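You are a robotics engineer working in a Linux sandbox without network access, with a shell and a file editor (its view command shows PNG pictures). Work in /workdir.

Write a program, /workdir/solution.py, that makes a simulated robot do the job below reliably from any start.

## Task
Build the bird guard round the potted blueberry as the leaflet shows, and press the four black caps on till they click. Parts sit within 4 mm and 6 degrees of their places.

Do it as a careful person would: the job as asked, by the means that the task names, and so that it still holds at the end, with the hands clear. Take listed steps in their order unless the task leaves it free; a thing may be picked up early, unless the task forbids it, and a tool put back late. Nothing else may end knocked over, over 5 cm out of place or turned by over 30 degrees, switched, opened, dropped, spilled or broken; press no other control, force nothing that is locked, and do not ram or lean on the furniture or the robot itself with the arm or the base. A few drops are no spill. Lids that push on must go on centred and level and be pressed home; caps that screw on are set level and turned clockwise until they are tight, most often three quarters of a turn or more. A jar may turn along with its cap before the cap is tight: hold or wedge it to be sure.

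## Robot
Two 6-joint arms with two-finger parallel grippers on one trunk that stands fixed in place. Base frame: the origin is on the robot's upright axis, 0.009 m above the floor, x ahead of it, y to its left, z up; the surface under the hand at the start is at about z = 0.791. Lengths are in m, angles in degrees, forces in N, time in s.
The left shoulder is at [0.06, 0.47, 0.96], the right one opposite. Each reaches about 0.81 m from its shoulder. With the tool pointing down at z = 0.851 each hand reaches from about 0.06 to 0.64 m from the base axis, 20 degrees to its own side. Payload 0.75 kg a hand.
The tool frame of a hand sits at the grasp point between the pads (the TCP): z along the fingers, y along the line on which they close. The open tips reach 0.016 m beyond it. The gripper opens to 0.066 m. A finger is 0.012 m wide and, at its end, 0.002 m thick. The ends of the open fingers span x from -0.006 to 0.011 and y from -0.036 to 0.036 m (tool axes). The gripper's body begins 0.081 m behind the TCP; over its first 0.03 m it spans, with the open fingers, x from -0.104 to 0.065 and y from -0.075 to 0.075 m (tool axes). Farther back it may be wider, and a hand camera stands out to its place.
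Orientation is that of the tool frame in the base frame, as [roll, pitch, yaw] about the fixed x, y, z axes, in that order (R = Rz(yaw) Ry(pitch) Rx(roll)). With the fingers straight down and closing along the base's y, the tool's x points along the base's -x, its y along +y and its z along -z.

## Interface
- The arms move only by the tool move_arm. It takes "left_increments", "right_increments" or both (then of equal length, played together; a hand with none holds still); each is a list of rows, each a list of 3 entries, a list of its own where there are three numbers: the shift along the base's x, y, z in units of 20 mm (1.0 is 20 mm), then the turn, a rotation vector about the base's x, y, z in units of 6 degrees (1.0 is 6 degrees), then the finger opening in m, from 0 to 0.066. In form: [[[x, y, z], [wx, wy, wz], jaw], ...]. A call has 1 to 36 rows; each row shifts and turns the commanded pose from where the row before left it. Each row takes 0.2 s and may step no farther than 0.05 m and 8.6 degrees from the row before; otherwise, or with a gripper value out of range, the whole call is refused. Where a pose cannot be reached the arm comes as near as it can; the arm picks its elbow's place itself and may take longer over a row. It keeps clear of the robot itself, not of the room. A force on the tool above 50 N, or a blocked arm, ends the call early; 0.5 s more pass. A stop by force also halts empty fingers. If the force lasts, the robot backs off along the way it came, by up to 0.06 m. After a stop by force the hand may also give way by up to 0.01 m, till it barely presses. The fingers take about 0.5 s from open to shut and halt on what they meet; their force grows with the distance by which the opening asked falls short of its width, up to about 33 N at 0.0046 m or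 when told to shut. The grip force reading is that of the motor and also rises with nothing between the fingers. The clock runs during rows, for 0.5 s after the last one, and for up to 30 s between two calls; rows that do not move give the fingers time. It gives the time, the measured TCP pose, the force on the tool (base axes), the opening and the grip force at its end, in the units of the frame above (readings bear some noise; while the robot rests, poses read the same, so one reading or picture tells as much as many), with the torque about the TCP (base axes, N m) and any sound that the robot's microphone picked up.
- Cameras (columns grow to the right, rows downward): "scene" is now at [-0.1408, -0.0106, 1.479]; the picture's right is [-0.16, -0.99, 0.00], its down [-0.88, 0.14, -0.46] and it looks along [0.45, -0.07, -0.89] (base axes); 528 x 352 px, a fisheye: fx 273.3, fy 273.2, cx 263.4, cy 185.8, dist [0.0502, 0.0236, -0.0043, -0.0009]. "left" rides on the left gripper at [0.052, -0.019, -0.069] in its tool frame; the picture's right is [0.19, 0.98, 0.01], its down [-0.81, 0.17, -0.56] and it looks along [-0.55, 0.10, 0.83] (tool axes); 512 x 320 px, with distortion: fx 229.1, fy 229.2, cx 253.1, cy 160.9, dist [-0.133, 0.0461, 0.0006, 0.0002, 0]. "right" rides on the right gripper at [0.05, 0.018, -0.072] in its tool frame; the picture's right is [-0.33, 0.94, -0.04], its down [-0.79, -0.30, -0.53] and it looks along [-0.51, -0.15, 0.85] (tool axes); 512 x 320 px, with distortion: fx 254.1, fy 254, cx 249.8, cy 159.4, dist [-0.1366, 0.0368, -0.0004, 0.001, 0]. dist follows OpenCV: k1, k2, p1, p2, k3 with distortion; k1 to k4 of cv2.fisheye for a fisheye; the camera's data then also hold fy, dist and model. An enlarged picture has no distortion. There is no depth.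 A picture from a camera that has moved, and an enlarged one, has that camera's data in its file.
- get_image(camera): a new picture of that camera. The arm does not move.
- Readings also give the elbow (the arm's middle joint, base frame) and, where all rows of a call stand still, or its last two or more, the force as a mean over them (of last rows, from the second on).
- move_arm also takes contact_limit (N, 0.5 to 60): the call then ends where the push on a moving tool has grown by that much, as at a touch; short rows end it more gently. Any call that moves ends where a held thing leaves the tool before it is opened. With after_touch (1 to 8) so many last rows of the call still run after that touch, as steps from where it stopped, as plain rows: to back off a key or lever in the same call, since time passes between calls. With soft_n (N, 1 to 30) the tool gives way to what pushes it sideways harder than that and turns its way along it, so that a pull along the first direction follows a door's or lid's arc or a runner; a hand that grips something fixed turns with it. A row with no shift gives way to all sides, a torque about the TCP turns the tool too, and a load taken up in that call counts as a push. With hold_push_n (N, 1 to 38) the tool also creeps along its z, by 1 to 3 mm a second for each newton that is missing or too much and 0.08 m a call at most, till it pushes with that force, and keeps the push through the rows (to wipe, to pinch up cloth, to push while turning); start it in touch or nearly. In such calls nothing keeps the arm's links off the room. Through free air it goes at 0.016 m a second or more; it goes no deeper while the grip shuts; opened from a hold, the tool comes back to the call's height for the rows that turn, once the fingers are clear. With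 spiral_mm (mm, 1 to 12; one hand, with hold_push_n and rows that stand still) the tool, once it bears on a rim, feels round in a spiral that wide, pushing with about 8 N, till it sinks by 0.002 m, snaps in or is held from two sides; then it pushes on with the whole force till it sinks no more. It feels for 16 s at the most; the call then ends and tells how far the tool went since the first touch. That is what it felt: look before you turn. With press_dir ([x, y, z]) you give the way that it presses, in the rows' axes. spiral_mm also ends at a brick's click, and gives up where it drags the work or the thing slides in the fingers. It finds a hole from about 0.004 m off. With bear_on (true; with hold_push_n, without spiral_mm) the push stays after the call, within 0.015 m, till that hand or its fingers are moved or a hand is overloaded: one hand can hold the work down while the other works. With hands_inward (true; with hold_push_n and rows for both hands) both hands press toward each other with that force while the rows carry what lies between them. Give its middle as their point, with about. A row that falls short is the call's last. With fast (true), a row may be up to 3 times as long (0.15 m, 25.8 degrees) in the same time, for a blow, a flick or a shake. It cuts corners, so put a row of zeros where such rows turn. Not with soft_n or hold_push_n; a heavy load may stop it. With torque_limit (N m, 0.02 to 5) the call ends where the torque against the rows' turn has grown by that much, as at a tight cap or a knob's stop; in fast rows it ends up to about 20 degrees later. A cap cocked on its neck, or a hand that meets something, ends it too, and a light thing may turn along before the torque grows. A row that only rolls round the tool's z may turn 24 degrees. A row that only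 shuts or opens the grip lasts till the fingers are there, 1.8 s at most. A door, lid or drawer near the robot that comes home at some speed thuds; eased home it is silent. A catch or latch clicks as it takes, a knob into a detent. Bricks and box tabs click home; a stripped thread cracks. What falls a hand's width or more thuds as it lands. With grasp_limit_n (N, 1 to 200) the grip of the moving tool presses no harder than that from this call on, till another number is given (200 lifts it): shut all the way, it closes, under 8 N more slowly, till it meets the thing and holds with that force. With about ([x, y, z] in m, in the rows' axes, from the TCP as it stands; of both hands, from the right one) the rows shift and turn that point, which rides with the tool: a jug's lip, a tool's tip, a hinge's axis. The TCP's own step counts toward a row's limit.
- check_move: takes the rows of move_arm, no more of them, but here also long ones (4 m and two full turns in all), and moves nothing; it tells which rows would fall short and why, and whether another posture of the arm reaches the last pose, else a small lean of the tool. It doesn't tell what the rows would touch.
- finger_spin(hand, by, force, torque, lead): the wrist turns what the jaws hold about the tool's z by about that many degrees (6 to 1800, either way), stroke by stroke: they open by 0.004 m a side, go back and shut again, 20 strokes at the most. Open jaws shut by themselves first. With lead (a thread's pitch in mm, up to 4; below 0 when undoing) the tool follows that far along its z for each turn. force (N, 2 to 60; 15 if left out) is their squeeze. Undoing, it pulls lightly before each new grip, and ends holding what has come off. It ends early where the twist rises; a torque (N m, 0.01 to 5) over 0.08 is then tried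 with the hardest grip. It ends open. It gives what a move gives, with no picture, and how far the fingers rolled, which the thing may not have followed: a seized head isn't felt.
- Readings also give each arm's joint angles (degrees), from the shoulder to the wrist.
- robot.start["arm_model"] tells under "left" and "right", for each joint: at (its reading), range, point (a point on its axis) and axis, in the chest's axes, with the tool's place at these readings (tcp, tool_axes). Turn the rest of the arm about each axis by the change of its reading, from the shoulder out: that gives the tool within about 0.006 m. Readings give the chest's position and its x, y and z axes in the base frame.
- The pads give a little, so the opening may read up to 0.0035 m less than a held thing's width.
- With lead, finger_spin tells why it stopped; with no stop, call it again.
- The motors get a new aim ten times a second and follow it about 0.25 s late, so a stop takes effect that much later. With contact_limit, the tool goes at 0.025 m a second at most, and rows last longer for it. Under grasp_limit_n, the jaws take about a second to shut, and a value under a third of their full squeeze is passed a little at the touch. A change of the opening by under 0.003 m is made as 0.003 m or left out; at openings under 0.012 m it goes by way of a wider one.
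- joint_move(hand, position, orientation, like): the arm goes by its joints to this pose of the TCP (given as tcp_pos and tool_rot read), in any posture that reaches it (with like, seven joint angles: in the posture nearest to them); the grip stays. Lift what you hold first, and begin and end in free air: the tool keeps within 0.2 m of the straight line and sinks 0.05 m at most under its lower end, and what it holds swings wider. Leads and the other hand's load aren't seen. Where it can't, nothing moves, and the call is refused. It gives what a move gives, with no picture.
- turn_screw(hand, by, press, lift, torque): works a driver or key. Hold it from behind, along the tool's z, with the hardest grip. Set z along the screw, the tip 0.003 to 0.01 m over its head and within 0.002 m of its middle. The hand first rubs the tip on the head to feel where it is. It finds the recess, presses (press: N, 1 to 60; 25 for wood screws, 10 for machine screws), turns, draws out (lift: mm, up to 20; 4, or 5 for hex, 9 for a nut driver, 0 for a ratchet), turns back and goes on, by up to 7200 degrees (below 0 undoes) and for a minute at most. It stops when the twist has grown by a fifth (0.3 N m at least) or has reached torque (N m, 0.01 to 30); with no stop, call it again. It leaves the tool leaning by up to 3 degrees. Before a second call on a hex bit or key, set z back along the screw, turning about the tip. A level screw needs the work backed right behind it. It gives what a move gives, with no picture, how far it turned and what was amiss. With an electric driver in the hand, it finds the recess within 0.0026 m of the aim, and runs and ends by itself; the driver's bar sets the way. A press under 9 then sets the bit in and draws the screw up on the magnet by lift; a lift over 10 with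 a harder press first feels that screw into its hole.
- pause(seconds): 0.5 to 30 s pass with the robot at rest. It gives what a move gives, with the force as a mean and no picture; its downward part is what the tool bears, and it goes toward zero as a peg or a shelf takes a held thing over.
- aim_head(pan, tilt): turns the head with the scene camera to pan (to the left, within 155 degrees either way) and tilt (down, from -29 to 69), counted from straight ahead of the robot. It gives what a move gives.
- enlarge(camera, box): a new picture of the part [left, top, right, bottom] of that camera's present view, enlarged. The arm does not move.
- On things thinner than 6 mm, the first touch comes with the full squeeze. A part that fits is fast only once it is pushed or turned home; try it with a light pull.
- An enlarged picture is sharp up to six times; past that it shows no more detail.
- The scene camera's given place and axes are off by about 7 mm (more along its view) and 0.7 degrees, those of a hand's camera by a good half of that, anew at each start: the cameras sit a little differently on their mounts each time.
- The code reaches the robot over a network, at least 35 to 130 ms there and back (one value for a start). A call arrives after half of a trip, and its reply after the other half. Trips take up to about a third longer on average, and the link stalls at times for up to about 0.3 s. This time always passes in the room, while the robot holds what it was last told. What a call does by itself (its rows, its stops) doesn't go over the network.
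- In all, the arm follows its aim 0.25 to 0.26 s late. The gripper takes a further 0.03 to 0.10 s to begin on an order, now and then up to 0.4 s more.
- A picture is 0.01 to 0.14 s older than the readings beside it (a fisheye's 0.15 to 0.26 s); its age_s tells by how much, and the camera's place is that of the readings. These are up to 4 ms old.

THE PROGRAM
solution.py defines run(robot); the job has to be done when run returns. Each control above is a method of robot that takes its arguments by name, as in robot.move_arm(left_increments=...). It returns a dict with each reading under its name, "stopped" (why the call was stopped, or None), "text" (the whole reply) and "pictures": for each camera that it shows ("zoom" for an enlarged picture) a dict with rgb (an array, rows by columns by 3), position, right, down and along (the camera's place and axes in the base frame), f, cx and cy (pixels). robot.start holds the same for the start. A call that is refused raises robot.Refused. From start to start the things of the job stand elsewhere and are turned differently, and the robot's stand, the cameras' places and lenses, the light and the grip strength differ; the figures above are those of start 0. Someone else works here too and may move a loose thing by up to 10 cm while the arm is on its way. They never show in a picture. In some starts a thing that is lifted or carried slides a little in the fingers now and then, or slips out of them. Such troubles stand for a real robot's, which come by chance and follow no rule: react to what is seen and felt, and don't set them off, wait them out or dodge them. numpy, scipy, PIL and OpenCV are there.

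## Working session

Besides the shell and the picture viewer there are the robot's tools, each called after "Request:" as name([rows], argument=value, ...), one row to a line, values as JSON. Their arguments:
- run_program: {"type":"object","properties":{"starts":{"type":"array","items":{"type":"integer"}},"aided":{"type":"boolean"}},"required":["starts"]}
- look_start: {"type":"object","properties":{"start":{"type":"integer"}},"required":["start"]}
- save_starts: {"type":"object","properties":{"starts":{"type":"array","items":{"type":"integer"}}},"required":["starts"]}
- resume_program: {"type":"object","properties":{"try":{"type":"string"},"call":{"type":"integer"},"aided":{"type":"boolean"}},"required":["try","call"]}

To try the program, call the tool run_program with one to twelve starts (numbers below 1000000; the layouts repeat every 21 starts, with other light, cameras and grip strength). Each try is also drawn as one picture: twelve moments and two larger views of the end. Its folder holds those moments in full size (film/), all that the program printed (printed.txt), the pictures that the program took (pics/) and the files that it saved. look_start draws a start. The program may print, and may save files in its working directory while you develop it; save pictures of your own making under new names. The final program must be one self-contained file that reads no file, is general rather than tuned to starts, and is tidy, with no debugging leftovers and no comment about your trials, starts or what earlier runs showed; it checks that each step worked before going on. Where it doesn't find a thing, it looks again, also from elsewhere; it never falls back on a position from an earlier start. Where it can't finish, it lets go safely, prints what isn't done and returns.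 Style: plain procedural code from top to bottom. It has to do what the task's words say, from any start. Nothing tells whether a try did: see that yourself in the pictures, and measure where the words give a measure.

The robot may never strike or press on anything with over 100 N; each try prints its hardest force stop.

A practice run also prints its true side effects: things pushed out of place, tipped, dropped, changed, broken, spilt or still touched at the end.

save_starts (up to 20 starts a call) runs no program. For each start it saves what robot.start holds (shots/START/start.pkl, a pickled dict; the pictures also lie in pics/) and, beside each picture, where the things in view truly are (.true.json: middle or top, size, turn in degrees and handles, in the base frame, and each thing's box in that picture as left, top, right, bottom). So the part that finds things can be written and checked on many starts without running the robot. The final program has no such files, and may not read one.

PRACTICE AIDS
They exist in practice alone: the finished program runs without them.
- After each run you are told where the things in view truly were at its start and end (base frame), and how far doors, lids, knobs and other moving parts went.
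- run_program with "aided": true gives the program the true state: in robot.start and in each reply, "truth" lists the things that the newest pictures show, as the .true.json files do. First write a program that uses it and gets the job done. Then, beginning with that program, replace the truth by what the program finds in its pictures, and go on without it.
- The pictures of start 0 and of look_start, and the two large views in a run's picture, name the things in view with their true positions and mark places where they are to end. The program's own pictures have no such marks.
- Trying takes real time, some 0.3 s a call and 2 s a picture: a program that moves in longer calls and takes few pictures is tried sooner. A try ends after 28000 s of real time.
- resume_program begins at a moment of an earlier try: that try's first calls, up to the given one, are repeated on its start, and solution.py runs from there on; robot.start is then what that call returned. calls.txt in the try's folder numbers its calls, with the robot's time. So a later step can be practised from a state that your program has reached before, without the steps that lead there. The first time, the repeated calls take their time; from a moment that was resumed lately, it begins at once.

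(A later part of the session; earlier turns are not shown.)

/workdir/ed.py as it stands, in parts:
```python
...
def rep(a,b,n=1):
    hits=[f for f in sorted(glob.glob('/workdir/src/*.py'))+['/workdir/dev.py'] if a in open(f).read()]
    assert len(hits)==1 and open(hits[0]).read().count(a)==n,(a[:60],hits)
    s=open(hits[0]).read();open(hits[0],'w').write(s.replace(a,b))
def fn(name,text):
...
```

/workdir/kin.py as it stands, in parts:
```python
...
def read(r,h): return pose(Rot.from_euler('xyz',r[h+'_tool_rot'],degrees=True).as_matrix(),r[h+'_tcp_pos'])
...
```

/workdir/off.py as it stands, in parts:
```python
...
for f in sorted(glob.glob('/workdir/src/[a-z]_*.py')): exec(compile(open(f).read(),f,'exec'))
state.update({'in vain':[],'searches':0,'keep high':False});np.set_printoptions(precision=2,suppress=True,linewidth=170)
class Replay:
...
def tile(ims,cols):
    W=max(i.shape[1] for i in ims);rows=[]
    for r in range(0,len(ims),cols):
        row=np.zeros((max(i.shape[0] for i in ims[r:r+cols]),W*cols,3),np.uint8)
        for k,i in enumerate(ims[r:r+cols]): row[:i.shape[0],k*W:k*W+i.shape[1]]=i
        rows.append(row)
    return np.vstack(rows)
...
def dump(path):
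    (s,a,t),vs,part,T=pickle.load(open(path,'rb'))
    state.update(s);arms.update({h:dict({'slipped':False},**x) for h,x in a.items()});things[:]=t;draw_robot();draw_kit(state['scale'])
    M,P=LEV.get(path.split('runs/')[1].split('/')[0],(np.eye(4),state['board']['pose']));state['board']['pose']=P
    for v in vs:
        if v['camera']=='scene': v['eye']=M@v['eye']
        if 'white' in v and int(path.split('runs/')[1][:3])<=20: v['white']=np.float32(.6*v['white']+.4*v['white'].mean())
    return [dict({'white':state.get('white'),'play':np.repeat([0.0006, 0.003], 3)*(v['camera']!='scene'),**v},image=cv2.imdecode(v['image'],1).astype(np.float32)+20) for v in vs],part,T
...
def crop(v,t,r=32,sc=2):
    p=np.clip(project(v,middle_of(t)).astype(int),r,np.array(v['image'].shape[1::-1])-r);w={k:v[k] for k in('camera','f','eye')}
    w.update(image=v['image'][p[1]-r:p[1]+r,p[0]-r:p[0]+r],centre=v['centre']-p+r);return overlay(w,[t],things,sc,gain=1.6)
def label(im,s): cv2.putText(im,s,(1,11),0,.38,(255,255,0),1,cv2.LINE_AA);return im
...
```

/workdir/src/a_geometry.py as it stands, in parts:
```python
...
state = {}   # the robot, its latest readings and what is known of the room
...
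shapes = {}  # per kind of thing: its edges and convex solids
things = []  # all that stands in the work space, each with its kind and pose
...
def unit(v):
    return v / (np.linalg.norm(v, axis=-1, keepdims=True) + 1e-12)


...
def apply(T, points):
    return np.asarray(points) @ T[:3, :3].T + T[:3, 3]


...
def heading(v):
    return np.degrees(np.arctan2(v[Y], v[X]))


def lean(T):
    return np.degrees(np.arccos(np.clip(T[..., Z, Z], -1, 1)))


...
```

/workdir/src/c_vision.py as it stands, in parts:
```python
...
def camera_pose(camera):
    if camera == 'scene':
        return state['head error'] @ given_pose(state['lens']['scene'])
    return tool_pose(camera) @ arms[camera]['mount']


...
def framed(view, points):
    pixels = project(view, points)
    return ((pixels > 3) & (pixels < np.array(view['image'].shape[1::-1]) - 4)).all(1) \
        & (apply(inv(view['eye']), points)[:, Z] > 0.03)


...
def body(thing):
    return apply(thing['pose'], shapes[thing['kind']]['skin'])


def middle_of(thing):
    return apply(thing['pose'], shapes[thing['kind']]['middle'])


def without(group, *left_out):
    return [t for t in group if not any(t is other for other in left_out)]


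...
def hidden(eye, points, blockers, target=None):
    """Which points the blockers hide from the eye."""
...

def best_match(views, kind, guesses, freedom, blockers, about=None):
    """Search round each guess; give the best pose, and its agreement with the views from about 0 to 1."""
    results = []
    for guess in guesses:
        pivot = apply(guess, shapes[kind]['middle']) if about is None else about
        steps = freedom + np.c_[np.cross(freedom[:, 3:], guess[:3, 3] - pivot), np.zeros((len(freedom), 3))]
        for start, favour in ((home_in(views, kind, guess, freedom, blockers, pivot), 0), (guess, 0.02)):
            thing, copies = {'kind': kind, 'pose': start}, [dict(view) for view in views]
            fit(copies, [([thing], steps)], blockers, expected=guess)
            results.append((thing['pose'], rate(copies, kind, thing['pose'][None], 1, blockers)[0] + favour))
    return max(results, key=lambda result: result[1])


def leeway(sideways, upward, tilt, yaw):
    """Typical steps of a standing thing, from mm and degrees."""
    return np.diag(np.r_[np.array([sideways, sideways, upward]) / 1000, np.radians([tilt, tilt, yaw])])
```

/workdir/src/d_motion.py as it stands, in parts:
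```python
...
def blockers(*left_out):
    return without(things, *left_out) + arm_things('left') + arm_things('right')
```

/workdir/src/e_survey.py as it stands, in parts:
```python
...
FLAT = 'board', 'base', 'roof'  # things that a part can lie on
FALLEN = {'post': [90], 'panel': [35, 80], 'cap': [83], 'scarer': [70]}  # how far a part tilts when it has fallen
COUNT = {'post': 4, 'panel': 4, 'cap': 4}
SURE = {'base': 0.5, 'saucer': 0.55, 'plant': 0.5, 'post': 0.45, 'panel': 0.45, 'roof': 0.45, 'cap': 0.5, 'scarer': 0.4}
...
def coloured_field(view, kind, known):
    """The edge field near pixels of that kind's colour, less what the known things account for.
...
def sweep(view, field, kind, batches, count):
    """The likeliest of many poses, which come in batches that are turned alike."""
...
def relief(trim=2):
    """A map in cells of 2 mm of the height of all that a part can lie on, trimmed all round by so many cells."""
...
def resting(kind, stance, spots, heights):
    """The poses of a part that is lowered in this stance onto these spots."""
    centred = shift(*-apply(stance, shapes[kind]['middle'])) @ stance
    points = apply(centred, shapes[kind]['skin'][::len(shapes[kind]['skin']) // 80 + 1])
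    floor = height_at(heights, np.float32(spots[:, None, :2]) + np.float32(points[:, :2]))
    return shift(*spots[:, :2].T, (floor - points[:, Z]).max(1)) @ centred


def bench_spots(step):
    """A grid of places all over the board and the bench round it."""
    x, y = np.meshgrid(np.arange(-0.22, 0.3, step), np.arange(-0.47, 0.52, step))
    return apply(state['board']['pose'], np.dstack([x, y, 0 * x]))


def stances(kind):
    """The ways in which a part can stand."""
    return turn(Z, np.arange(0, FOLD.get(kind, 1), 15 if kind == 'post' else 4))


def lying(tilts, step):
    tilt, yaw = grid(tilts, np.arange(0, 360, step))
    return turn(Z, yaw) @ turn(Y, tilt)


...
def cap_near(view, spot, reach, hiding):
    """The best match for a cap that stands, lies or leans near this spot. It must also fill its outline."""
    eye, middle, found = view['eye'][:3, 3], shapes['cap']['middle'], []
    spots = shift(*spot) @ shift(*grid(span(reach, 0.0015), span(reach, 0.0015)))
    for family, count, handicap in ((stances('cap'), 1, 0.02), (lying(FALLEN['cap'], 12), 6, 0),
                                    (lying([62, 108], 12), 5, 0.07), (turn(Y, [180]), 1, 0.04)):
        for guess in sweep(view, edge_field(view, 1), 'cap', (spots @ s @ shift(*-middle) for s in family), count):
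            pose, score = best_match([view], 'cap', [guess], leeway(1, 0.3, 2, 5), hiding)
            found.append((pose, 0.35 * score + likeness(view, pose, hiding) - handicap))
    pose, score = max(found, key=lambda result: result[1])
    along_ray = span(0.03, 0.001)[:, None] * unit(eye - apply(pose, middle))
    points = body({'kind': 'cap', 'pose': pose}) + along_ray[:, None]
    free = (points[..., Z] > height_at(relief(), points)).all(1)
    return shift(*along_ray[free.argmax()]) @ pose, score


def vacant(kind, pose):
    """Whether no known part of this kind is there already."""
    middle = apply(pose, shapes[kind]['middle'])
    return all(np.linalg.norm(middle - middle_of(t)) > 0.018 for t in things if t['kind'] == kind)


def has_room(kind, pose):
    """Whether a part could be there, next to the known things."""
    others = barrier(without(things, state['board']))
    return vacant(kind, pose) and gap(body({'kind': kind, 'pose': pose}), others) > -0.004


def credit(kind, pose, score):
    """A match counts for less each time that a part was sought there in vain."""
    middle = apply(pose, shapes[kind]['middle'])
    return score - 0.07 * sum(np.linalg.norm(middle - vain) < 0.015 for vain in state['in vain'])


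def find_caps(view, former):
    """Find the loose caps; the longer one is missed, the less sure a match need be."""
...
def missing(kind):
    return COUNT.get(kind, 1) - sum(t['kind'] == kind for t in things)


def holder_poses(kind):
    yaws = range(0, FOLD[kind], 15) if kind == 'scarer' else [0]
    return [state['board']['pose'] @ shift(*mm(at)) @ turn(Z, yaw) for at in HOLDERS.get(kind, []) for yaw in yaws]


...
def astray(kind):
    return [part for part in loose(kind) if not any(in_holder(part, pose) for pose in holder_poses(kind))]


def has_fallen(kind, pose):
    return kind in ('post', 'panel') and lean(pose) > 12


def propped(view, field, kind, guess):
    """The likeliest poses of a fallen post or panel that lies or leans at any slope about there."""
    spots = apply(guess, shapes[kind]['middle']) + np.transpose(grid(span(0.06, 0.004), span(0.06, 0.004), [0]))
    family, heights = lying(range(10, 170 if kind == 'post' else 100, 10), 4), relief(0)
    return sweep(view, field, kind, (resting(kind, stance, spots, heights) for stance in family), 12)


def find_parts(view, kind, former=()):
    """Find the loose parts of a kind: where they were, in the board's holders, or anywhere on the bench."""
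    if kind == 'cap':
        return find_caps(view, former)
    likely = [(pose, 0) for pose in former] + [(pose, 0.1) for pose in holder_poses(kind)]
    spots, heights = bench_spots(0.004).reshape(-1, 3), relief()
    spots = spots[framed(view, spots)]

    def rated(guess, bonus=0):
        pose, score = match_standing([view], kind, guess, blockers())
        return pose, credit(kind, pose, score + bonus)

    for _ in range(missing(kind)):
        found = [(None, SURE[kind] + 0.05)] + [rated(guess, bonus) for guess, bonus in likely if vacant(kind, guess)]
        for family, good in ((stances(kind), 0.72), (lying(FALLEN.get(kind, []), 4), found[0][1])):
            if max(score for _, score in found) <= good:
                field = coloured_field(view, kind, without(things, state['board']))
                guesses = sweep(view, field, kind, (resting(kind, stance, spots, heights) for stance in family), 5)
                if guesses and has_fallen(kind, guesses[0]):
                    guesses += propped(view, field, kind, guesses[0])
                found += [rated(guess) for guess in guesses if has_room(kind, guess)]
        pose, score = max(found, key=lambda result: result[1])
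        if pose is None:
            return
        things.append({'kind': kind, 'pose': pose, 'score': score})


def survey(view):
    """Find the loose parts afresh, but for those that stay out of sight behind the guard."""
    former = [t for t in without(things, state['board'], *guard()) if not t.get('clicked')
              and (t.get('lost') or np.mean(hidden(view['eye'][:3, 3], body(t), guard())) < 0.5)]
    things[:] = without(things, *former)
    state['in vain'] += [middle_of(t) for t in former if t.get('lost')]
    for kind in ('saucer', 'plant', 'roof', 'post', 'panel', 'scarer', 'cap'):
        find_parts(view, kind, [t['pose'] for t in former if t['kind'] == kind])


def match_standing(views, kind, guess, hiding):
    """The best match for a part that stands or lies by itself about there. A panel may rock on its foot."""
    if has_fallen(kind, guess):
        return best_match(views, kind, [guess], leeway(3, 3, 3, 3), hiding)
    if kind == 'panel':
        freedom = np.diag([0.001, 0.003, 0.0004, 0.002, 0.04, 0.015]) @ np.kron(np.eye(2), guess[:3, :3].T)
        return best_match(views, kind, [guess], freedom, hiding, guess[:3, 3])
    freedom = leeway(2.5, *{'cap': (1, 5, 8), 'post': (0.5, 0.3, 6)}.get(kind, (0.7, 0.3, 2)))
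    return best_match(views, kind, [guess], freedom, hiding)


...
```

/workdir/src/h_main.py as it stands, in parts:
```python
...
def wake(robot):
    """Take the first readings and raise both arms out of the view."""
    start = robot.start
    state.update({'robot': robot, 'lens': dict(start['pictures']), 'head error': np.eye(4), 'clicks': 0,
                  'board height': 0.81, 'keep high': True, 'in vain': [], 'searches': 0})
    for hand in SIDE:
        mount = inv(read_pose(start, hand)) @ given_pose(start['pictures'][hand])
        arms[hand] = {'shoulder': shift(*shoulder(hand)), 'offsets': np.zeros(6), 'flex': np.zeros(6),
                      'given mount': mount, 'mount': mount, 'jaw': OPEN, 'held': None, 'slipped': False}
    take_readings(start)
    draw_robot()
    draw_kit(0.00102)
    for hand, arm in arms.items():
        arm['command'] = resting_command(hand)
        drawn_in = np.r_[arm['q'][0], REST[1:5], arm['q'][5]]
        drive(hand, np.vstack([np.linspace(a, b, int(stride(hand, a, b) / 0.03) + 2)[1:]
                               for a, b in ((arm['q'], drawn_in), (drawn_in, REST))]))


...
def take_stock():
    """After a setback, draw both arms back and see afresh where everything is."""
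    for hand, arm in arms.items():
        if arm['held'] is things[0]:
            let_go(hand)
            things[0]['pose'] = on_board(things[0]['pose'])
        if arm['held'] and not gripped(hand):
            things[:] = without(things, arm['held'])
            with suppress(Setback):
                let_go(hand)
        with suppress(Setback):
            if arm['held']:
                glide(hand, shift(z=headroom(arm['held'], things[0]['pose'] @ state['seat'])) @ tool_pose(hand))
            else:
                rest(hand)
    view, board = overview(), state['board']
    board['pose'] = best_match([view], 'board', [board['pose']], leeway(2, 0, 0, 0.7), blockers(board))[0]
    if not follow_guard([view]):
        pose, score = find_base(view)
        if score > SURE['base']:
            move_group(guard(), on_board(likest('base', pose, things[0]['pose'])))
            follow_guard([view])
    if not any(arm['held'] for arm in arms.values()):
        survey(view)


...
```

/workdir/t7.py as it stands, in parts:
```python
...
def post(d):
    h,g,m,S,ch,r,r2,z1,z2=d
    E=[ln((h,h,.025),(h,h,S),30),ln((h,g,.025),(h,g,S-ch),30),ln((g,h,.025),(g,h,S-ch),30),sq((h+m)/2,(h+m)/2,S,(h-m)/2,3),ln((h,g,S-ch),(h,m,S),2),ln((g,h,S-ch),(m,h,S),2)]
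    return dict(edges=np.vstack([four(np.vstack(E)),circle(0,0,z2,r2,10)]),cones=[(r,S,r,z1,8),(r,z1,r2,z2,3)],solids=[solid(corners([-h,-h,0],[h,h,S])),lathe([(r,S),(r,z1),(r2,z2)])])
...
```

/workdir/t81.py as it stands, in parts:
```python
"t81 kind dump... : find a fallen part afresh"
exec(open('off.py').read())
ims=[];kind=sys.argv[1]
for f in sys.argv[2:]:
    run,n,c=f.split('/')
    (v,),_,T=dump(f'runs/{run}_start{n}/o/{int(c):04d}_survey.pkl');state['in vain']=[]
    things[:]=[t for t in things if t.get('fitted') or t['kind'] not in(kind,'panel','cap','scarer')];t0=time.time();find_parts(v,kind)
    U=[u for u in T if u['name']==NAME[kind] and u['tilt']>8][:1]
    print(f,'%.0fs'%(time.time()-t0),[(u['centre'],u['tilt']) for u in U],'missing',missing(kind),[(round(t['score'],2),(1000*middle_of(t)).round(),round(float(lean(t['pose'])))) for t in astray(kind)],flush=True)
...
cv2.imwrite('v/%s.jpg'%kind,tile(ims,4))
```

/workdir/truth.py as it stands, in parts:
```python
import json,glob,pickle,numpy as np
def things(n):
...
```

View /workdir/v/post.jpg

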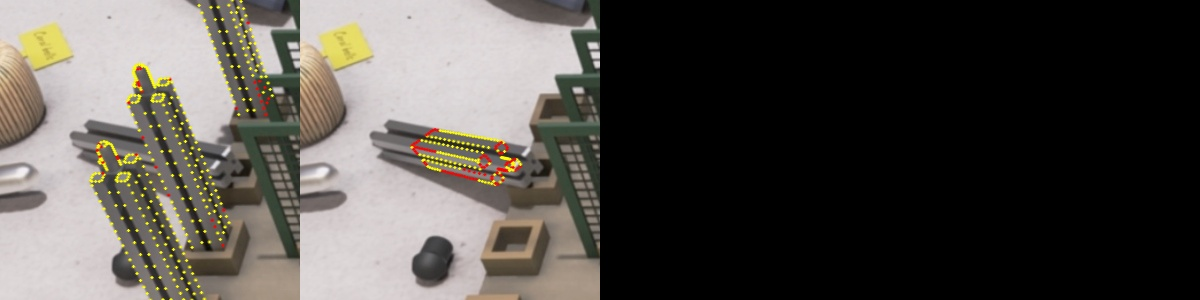

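```bash
cd /workdir && cat > t82.py <<'EOF'
exec(open('off.py').read())
ims=[]
for c in (318,187):
    (v,),_,T=dump(f'runs/028_start109/o/{c:04d}_survey.pkl');state['in vain']=[]
    things[:]=without(things,*astray('post'))
    field=coloured_field(v,'post',without(things,state['board']))
    spots=bench_spots(0.004).reshape(-1,3);spots=spots[framed(v,spots)]
    for tilt in (77,84,90,96,103):
        t0=time.time()
        G=sweep(v,field,'post',(resting('post',s,spots,relief()) for s in lying([tilt],4)),3);t1=time.time()
        R=[best_match([v],'post',[g],leeway(3,3,3,3),blockers()) for g in G]
        print(c,tilt,'%.0fs'%(t1-t0),[((1000*apply(g,shapes['post']['middle'])).round(),has_room('post',g),round(s,2),(1000*apply(p,shapes['post']['middle'])).round(),round(float(lean(p))),round(float(heading(p[:3,2])))) for g,(p,s) in zip(G,R)],flush=True)
        p,s=max(R,key=lambda r:r[1]);ims.append(label(crop(v,{'kind':'post','pose':p},100,1.5),'%d %.2f'%(tilt,s)))
cv2.imwrite('v/post.jpg',tile(ims,5))
EOF
python3 t82.py | sed 's/array//g; s/np.float64//g; s/np.True_/T/g; s/np.False_/F/g'
```

```text
318 77 7s [(([552., 408., 834.]), True, (0.65), ([551., 408., 834.]), 77, -116), (([544., 400., 838.]), T, (0.63), ([545., 404., 840.]), 76, -117), (([548., 412., 834.]), True, (0.63), ([551., 408., 834.]), 77, -116)]
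318 84 8s [(([548., 416., 839.]), True, (0.53), ([548., 416., 840.]), 85, -110), (([548., 412., 839.]), True, (0.56), ([548., 412., 839.]), 83, -111), (([536., 384., 843.]), T, (0.66), ([537., 384., 843.]), 85, -110)]
318 90 8s [(([532., 380., 847.]), T, (0.69), ([533., 381., 847.]), 88, -107), (([564., 432., 819.]), True, (0.58), ([567., 432., 822.]), 92, -104), (([540., 408., 847.]), T, (0.61), ([541., 403., 844.]), 95, 70)]
318 96 8s [(([544., 404., 840.]), T, (0.67), ([544., 404., 840.]), 97, 69), (([544., 400., 840.]), T, (0.71), ([544., 400., 840.]), 94, 71), (([556., 432., 837.]), True, (0.54), ([555., 433., 837.]), 96, 70)]
318 103 8s [(([560., 424., 830.]), True, (0.72), ([559., 425., 830.]), 103, 64), (([552., 416., 833.]), True, (0.7), ([552., 421., 836.]), 104, 63), (([564., 432., 830.]), True, (0.69), ([563., 427., 826.]), 103, 64)]
187 77 8s [(([732., 122., 834.]), True, (0.51), ([733., 114., 835.]), 73, -174), (([740., 123., 834.]), True, (0.52), ([741., 114., 835.]), 77, -174), (([724., 122., 834.]), True, (0.5), ([727., 113., 836.]), 73, -174)]
187 84 8s [(([522., 240., 853.]), T, (0.63), ([522., 239., 853.]), 83, 90), (([538., 244., 836.]), T, (0.6), ([538., 243., 835.]), 84, 89), (([514., 240., 846.]), T, (0.61), ([513., 241., 845.]), 86, 96)]
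187 90 8s [(([490., 235., 847.]), T, (0.59), ([494., 236., 851.]), 88, 93), (([514., 240., 847.]), T, (0.54), ([513., 240., 846.]), 89, 94), (([510., 240., 826.]), T, (0.58), ([512., 242., 829.]), 89, 95)]
187 96 8s [(([494., 235., 848.]), T, (0.56), ([494., 235., 848.]), 89, 90), (([494., 235., 851.]), T, (0.55), ([494., 235., 851.]), 92, 90), (([510., 240., 833.]), T, (0.55), ([514., 239., 838.]), 89, 90)]
187 103 8s [(([643., 201., 842.]), T, (0.5), ([642., 202., 841.]), 103, 97), (([673.,  14., 830.]), True, (0.5), ([673.,  13., 829.]), 104, -80), (([768., 127., 830.]), True, (0.46), ([768., 126., 830.]), 103, 6)]
```

View /workdir/v/post.jpg

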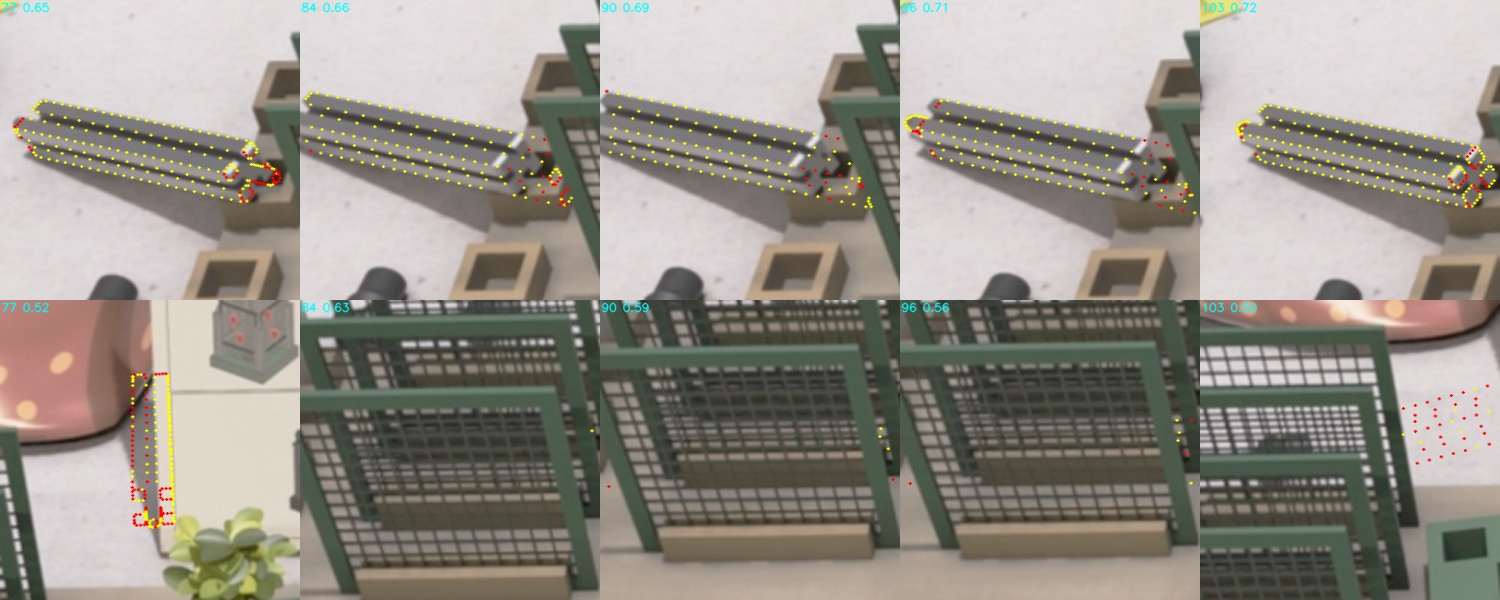

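```bash
cd /workdir && for d in runs/02[1-8]_start*; do f=$d/log.txt; [ -f $f ] || continue; n=$(grep -c "!! .*held thing left\|has slipped" $f); if [ $n -gt 0 ]; then k=$(grep -B6 "!! .*held thing left\|has slipped" $f | grep -o "match [a-z]*\|!! .*held\|has slipped" | awk '/match/{k=$2} /held|slipped/{printf k" "}'); echo "$d $k $(grep "!! .*held thing left\|has slipped" $f | cut -d' ' -f1 | tr '\n' ' ') | $(grep -c SETBACK $f) | $(tail -1 $f | cut -c1-40)"; fi; done; ls -d runs/02[1-8]_start* | wc -l; sed -n 1,20p src/b_shapes.py; sed -n 84,160p src/b_shapes.py
```

```text
runs/021_start34 post panel  #231 #373  | 9 | 
runs/021_start35 plant plant  #117 #126  | 9 | 
runs/021_start46 cap  #497  | 0 | #1102 1414s END 17
runs/023_start46 post  #81  | 1 | #220 383s END 5
runs/027_start96 panel  #422  | 1 | #665 996s END 17
runs/028_start109 plant post  #130 #177  | 9 | 
runs/028_start116 roof  #434  | 1 | #640 1084s END 17
63
# ---------------------------------------------------------------- shapes (drawn in mm)

BASE_TOP, BASE_FLOOR, PITCH = 31, 5, 70
POST_SHOULDER, POST_TOP, POST_HALF = 168, 188.5, 11.1
PANEL_HALF, PANEL_TOP = 64, 140.3
SAUCER_FLOOR, ROOF_PLATE, ROOF_BOSS = 3.5, 5, 31.5
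BOARD_THICK, HOLDER_TOP, RAIL_HALF = 12, 20.2, 51
HOLDERS = {'post': [(-98.2 + 70 * i, 309.8) for i in range(4)],  # fixed to the board, from its middle
           'panel': [(-29.4 + 48.6 * i, 194) for i in range(4)],
           'scarer': [(69.7, -121)]}


def line(a, b, step=5):
    """Edge samples, each a point and a direction."""
    a, b = np.array(a, float), np.array(b, float)
    n = max(1, round(np.linalg.norm(b - a) / step))
    return np.hstack([a + (b - a) * (np.arange(n)[:, None] + 0.5) / n, np.tile(unit(b - a), (n, 1))])


def rectangle(x, y, z, half_x, half_y, step=5):

    h, top = POST_HALF, POST_SHOULDER
    pin = [(4.2, top), (4.2, 185), (2.3, POST_TOP)]
    shapes['post'] = shape(
        scale, [block((-h, h), (-h, h), (0, top)), lathe(pin, range(0, 360, 45))],
        [fourfold(line((h, h, 0), (h, h, top), 7), line((h, 2.7, 0), (h, 2.7, top - 4), 12),
                  line((2.7, h, 0), (2.7, h, top - 4), 12), square((h + 4.4) / 2, top, (h - 4.4) / 2, 2.3),
                  square((h + 2.7) / 2, 0, (h - 2.7) / 2, 2)), circle(0, POST_TOP, 2.3, 8)], [pin])
    shapes['pin'] = shape(scale, [lathe(pin, range(0, 360, 45))], [circle(0, POST_TOP, 2.3, 8)], [pin])

    w, top = PANEL_HALF, PANEL_TOP
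    bars = [((w, 0), (w, top), 5), ((-w, 0), (-w, top), 5), ((-w, top), (w, top), 4), ((-w, 0), (w, 0), 6),
            ((w - 8.4, 10), (w - 8.4, top - 10), 9), ((8.4 - w, 10), (8.4 - w, top - 10), 9),
            ((9 - w, top - 9.2), (w - 9, top - 9.2), 8), ((9 - w, 9.2), (w - 9, 9.2), 9)]
    shapes['panel'] = shape(scale, [block((-1.9, 1.9), (-w, w), (0, top))],
                            [line((x, *a), (x, *b), step) for x in (-1.9, 1.9) for a, b, step in bars], step=12)

    boss = [(10.2, ROOF_PLATE), (10.2, ROOF_BOSS)]
    shapes['roof'] = shape(
        scale, [block((-84.2, 84.2), (-84.2, 84.2), (0, ROOF_PLATE)), lathe(boss)],
        [square(0, 0, 84.2, 7), square(0, ROOF_PLATE, 84.2, 6), circle(0, ROOF_BOSS, 10.2, 20),
         circle(0, ROOF_BOSS, 5.4, 14), fourfold(circle(PITCH, ROOF_PLATE, 5.9, 12), square(30, ROOF_PLATE, 21.5, 9))],
        [boss], step=14)

    wall = [(29.5, 0), (34, 17.8), (32.9, 17.8), (27.6, SAUCER_FLOOR)]
    shapes['saucer'] = shape(
        scale, [lathe(wall, (a, a + 24)) for a in range(0, 360, 24)] + [lathe([(29.5, 0), (29.5, SAUCER_FLOOR)])],
        [circle(0, 0, 29.5, 40), circle(0, 17.8, 34, 60), circle(0, 17.8, 32.2, 30), circle(0, 4.4, 27, 30)])

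    body, collar = [(20.3, 0), (25.2, 47.7)], [(26.9, 47.7), (26.9, 56)]
    crown = [(14, 98), (31, 112), (31, 136), (14, 150)]
    shapes['plant'] = shape(
        scale, [lathe(body), lathe(collar), lathe(crown, range(0, 360, 45)), block((-3, 3), (-3, 3), (56, 100))],
        [circle(0, 0, 20.3, 40), circle(0, 56, 26.9, 48), circle(0, 56, 24.9, 30)], [body, collar])

    stem, kite = [(2.9, 0), (2.9, 73)], [(4, -0.8, 0), (21.8, -13.9, 0), (26.4, 0.2, 0), (18.3, 10.3, 0)]
    vanes = [apply(shift(z=66.6) @ turn(Z, a) @ turn(X, 29), kite) for a in range(46, 360, 60)]
    shapes['scarer'] = shape(
        scale, [lathe(stem)] + [np.vstack([vane, vane - [0, 0, 0.8]]) for vane in vanes],
        [circle(0, 0, 2.9, 12)] + [line(vane[i - 1], vane[i], 3.5) for vane in vanes for i in range(4)], [stem], step=7)

    neck = [(10.1, 0), (10.1, 17)]
    knob = [(10.1, 17), (12.8, 21), (11.4, 25.4), (8.4, 28.9), (4.6, 31.2), (0.5, 32)]
    shapes['cap'] = shape(scale, [lathe(neck), lathe(knob)], [circle(0, 0, 10.1, 28)], [neck, knob], step=6)

    solids = [block((-149.8, 149.8), (-330.7, 330.7), (-BOARD_THICK, 0))]
    edges = [rectangle(0, 0, z, 149.8, 330.7, 10) for z in (0, -BOARD_THICK)]
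    for kind, half_x, half_y in (('post', 18.7, 18.7), ('panel', 9, RAIL_HALF), ('scarer', 10, 10)):
        for x, y in HOLDERS[kind]:
            solids.append(block((x - half_x, x + half_x), (y - half_y, y + half_y), (0, HOLDER_TOP)))
            edges += [rectangle(x, y, z, half_x, half_y, 3) for z in (0, HOLDER_TOP)] * (kind == 'post')
    shapes['board'] = shape(scale, solids, edges, step=60)

    # Seen from the board: the room that the loose parts may take up.
    shapes['kit'] = shape(scale, [block((-225, 295), (-440, 440), (0, 152)), block((-225, 295), (196, 440), (0, 201))],
                          step=300)

    # Seen from the board: the bench, and the room kept for the leaflet and for what stands behind and beside it.
    leaflet = np.vstack([block((162, 600), (-430, 82), [-12]), block((205, 600), (-430, 82), [270])])
    shapes['bench'] = shape(scale, [block((-230, 900), (-900, 900), (-200, -BOARD_THICK)), leaflet,
                                    block((280, 900), (-900, 900), (-12, 400)), block((-190, 900), (445, 900), (-12, 65)),
                                    block((-190, 900), (540, 900), (-12, 325)),
                                    block((-190, 900), (-900, -425), (-12, 325))], step=300)


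def draw_robot():
    shapes['finger'] = shape(0.001, [np.vstack([block((-3, 11), (0, 2.5), [16]), block((-27, 30), (0, 28), [-50]),
                                                block((-22, 22), (0, 30), [-62])])], step=8)
    shapes['forearm'] = shape(0.001, [block((0, 315), (-30, 30), (-26, 26))], step=26)
    for hand in SIDE:
        cube = apply(arms[hand]['mount'], block((-9, 9), (-9, 9), (-22, -4)) / 1000) * 1000
        shapes[hand] = shape(0.001, [block((-20, 20), (-75, 75), (-104, -64)), cube,
                                     block((-108, -60), (-22, 22), (-135, -88)),
                                     block((-62, -20), (-18, 18), (-133, -86)),
                                     block((-28, 28), (-32, 32), (-215, -104))], step=16)
    shapes['stand'] = shape(0.001, [block((-300, 190), (-600, 600), (500, 850)),
                                    block((-300, -40), (-100, 100), (850, 1600))], step=300)
```

```bash
cd /workdir && cat > e.py <<'EOF'
from ed import *
rep("""FALLEN = {'post': [90], 'panel': [35, 80], 'cap': [83], 'scarer': [70]}  # how far a part tilts when it has fallen""",
    """FALLEN = {'post': [78, 90, 102], 'panel': range(18, 91, 12), 'cap': [83], 'scarer': [70]}  # how a fallen part tilts""")
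fn('propped','')
rep("""                if guesses and has_fallen(kind, guesses[0]):
                    guesses += propped(view, field, kind, guesses[0])
""","")
EOF
python3 e.py; cat ed.py | head -30; grep -n -A6 "def has_fallen" src/e_survey.py; (python3 t81.py panel 021/34/381 021/41/317 021/41/394 021/41/497 027/113/422 > o1.txt 2>&1 &  python3 t81.py post 028/109/318 028/109/187 > o2.txt 2>&1; wait); cat o1.txt o2.txt | sed 's/array//g; s/np.float64//g'
```

```text
import glob
def rep(a,b,n=1):
    hits=[f for f in sorted(glob.glob('/workdir/src/*.py'))+['/workdir/dev.py'] if a in open(f).read()]
    assert len(hits)==1 and open(hits[0]).read().count(a)==n,(a[:60],hits)
    s=open(hits[0]).read();open(hits[0],'w').write(s.replace(a,b))
def fn(name,text):
    "replace a top-level function"
    import re
    for f in sorted(glob.glob('/workdir/src/*.py')):
        s=open(f).read();m=re.search(r'^def %s\(.*?(?=\n\n\n|\Z)'%name,s,re.S|re.M)
        if m:
            t=text.strip('\n');open(f,'w').write((s[:m.start()]+t+s[m.end():] if t else s[:m.start()]+s[m.end()+3:]).rstrip('\n')+'\n');return
    raise KeyError(name)
265:def has_fallen(kind, pose):
266-    return kind in ('post', 'panel') and lean(pose) > 12
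267-
268-
269-def find_parts(view, kind, former=()):
270-    """Find the loose parts of a kind: where they were, in the board's holders, or anywhere on the bench."""
271-    if kind == 'cap':
021/34/381 11s [([0.389, 0.305, 0.815], 90)] missing 0 [((0.66), ([565.,  84., 898.]), 0)]
021/41/317 9s [([0.51, 0.034, 0.858], 40)] missing 0 []
021/41/394 11s [([0.508, 0.035, 0.858], 40)] missing 0 []
021/41/497 10s [([0.53, 0.027, 0.835], 77)] missing 0 []
027/113/422 107s [([0.405, 0.19, 0.831], 100)] missing 0 [((0.98), ([779., -63., 851.]), 54)]
028/109/318 58s [([0.557, 0.42, 0.832], 103)] missing 0 [((0.7), ([552., 421., 837.]), 104)]
028/109/187 60s [([0.557, 0.42, 0.832], 103)] missing 0 [((0.57), ([774., 212., 814.]), 88)]
```

View /workdir/v/panel.jpg

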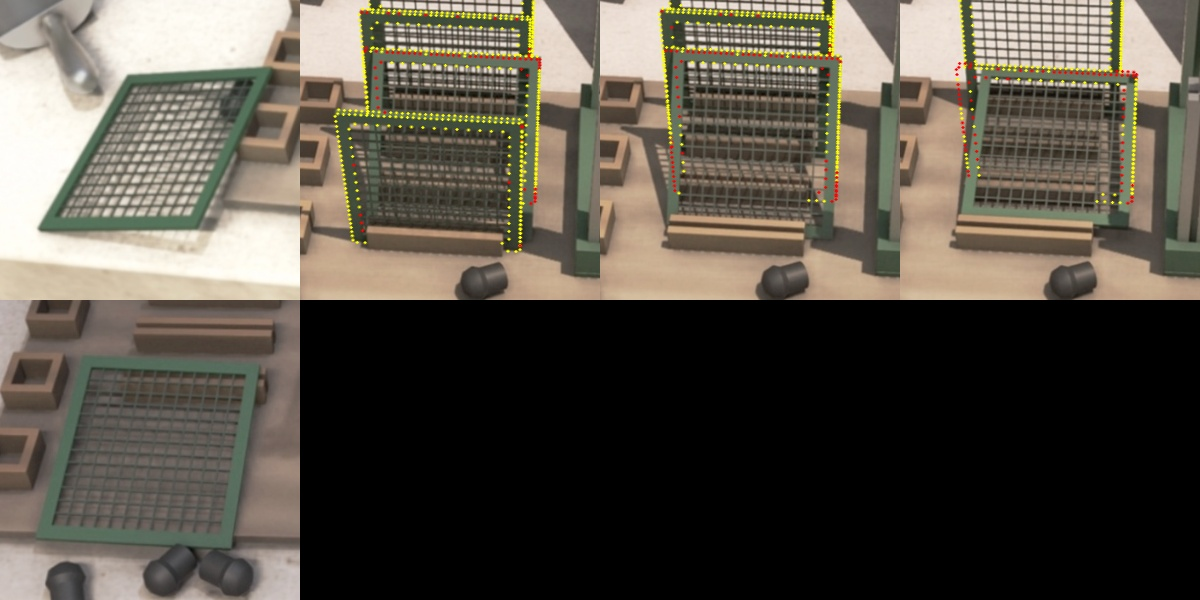

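```bash
cd /workdir && cat > e.py <<'EOF'
from ed import *
fn('has_fallen','''
def has_fallen(kind, pose):
    return kind in ('post', 'panel') and lean(pose) > 15


def worth_matching(view, kind, pose):
    """Whether a part could be there and, if it has fallen, shows well enough to tell."""
    points = body({'kind': kind, 'pose': pose})
    return has_room(kind, pose) \\
        and not (has_fallen(kind, pose) and np.mean(hidden(view['eye'][:3, 3], points, blockers())) > 0.6)
''')
rep("""        for family, good in ((stances(kind), 0.72), (lying(FALLEN.get(kind, []), 4), found[0][1])):
            if max(score for _, score in found) <= good:
                field = coloured_field(view, kind, without(things, state['board']))
                guesses = sweep(view, field, kind, (resting(kind, stance, spots, heights) for stance in family), 5)
                found += [rated(guess) for guess in guesses if has_room(kind, guess)]
""","""        field = coloured_field(view, kind, without(things, state['board']))
        for family, good in families:
            if max(score for _, score in found) <= good:
                guesses = sweep(view, field, kind, (resting(kind, stance, spots, heights) for stance in family), 5)
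                found += [rated(guess) for guess in guesses if worth_matching(view, kind, guess)]
""")
rep("""    spots, heights = bench_spots(0.004).reshape(-1, 3), relief()
    spots = spots[framed(view, spots)]
""","""    spots, heights, least = bench_spots(0.004).reshape(-1, 3), relief(), SURE[kind] + 0.05
    spots = spots[framed(view, spots)]
    families = [(stances(kind), 0.72)]
    families += [(lying([tilt], 4), 0.72 if state['in vain'] else least) for tilt in FALLEN.get(kind, [])]
""")
rep("found = [(None, SURE[kind] + 0.05)] + [","found = [(None, least)] + [")
rep("'post': [78, 90, 102], 'panel': range(18, 91, 12)","'post': [90, 78, 102], 'panel': range(90, 10, -12)")
EOF
python3 e.py; sed -i "s/state\['in vain'\]=\[\]/state['in vain']=[np.zeros(3)]/" t81.py; (python3 t81.py panel 021/41/317 021/41/394 > o1.txt 2>&1 &  python3 t81.py panel  021/34/381 021/41/497 027/113/422 > o2.txt 2>&1; wait); cat o1.txt o2.txt | sed 's/array//g; s/np.float64//g'; grep survey runs/021_start41/log.txt
```

```text
021/41/317 136s [([0.51, 0.034, 0.858], 40)] missing 0 [((0.68), ([511.,  33., 865.]), 31)]
021/41/394 58s [([0.508, 0.035, 0.858], 40)] missing 0 [((0.72), ([572.,  38., 889.]), 17)]
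021/34/381 73s [([0.389, 0.305, 0.815], 90)] missing 0 [((0.78), ([381., 295., 828.]), 69)]
021/41/497 29s [([0.53, 0.027, 0.835], 77)] missing 0 [((0.74), ([543.,  26., 830.]), 101)]
027/113/422 30s [([0.405, 0.19, 0.831], 100)] missing 0 [((0.76), ([411., 192., 820.]), 94)]
#65 138s survey sa86 pl83 ro67 po84 po82 po77 po75 pa76 pa71 pa75 pa70 sc79 ca80 ca79
#317 475s survey ro69 pa76 pa75 pa73 pa55 sc74 ca83 ca81 ca77
#327 520s survey ro68 pa78 pa76 pa73 pa57 sc74 ca83 ca81 ca78
#394 650s survey ro68 pa79 pa85 pa60 sc73 ca83 ca80 ca78
#404 678s survey ro68 pa79 pa85 pa56 sc73 ca83 ca80 ca76
#414 709s survey ro68 pa80 pa87 pa60 sc73 ca82 ca81 ca79
#434 754s survey ro68 pa74 pa73 pa60 sc73 ca83 ca81 ca79
#497 861s survey ro68 pa81 pa56 sc73 ca83 ca81 ca78
#512 900s survey ro68 pa81 pa56 sc73 ca83 ca80 ca76
```

```bash
cd /workdir && cat > e.py <<'EOF'
from ed import *
fn('find_parts','''
def find_parts(view, kind, former=()):
    """Find the loose parts of a kind: where they were, in the board's holders, or anywhere on the bench."""
    if kind == 'cap':
        return find_caps(view, former)
    likely = [(pose, 0) for pose in former] + [(pose, 0.1) for pose in holder_poses(kind)]
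    spots, heights, least = bench_spots(0.004).reshape(-1, 3), relief(), SURE[kind] + 0.05
    spots = spots[framed(view, spots)]

    def rated(guess, bonus=0):
        pose, score = match_standing([view], kind, guess, blockers())
        return pose, credit(kind, pose, score + bonus)

    def anywhere(family):
        field = coloured_field(view, kind, without(things, state['board']))
        guesses = sweep(view, field, kind, (resting(kind, stance, spots, heights) for stance in family), 5)
        matches = [rated(guess) for guess in guesses if has_room(kind, guess)]
        return [(pose, score) for pose, score in matches if not has_fallen(kind, pose) or credible(view, kind, pose)]

    for number in range(missing(kind), 0, -1):
        pose, score = best_of([(None, least)] + [rated(*guess) for guess in likely if vacant(kind, guess[0])])
        if score <= 0.72:
            pose, score = best_of([(pose, score)] + anywhere(stances(kind)))
        if score <= (0.72 if number == 1 and kind in state['upset'] else least):
            for tilt in FALLEN.get(kind, []):
                pose, score = best_of([(pose, score)] + anywhere(lying([tilt], 4)))
        if pose is None:
            return
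        things.append({'kind': kind, 'pose': pose, 'score': score})
''')
fn('worth_matching','''
def credible(view, kind, pose):
    """Whether a fallen part has room there, and shows well enough to be believed."""
    points = body({'kind': kind, 'pose': pose})
    return has_room(kind, pose) and np.mean(hidden(view['eye'][:3, 3], points, blockers())) < 0.6
''')
rep("""    state['in vain'] += [middle_of(t) for t in former if t.get('lost')]
""","""    state['in vain'] += [middle_of(t) for t in former if t.get('lost')]
    state['upset'] += [t['kind'] for t in former if t.get('lost')]
""")
rep("""        return best_match(views, kind, [guess], leeway(3, 3, 3, 3), hiding)
""","""        return best_match(views, kind, [guess] * 3, depth_leeway(guess), hiding)
""")
rep('''def match_standing(''','''def depth_leeway(pose):
    """Typical steps of a fallen part, chiefly those that the head can hardly see: in distance and in slope."""
    ray, axis = unit(pose[:3, 3] - camera_pose('scene')[:3, 3]), pose[:3, Z]
    directions = np.kron(np.eye(2), [ray, axis, unit(np.cross(ray, axis))])
    return np.diag([0.008, 0.004, 0.0015, 0.015, 0.07, 0.1]) @ directions


def match_standing(''')
rep('''def best_match(''','''def best_of(matches):
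    return max(matches, key=lambda pose_and_score: pose_and_score[1])


def best_match(''')
rep("    return max(results, key=lambda result: result[1])","    return best_of(results)")
rep("    pose, score = max(found, key=lambda result: result[1])","    pose, score = best_of(found)")
rep("'in vain': [], 'searches': 0})","'in vain': [], 'upset': [], 'searches': 0})")
rep("""            things[:] = without(things, arm['held'])
""","""            things[:] = without(things, arm['held'])
            state['upset'].append(arm['held']['kind'])
""")
rep("'post': [90, 78, 102], 'panel': range(90, 10, -12)","'post': [78, 90, 102], 'panel': range(25, 90, 12)")
EOF
python3 e.py; sed -i "s/state\['in vain'\]=\[np.zeros(3)\]/state.update({'in vain':[],'upset':[kind]})/" t81.py; sed -i "s/^state.update({'in vain':\[\],/state.update({'upset':[],'in vain':[],/" off.py; grep -n -A6 "def camera_pose" src/c_vision.py; sed -i "s/^for f in sys.argv\[2:\]:/camera_pose=lambda c:v['eye']\n&/" t81.py
(python3 t81.py panel 021/41/317 021/41/394 > o1.txt 2>&1 && python3 t81.py post 028/109/318 >> o1.txt 2>&1 &  python3 t81.py panel  021/34/381 021/41/497 027/113/422 > o2.txt 2>&1; wait); cat o1.txt o2.txt | sed 's/array//g; s/np.float64//g'
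```

```text
10:def camera_pose(camera):
11-    if camera == 'scene':
12-        return state['head error'] @ given_pose(state['lens']['scene'])
13-    return tool_pose(camera) @ arms[camera]['mount']
14-
15-
16-def lens_pixels(camera, eye, points):
021/41/317 121s [([0.51, 0.034, 0.858], 40)] missing 0 [((0.65), ([728.,  18., 841.]), 48)]
021/41/394 110s [([0.508, 0.035, 0.858], 40)] missing 0 [((0.91), ([732.,  31., 840.]), 51)]
028/109/318 75s [([0.557, 0.42, 0.832], 103)] missing 0 [((0.7), ([558., 424., 831.]), 103)]
021/34/381 120s [([0.389, 0.305, 0.815], 90)] missing 0 [((0.89), ([729.,  94., 846.]), 53)]
021/41/497 131s [([0.53, 0.027, 0.835], 77)] missing 0 [((0.76), ([534.,  26., 837.]), 77)]
027/113/422 87s [([0.405, 0.19, 0.831], 100)] missing 0 [((0.95), ([768., -61., 859.]), 54)]
```

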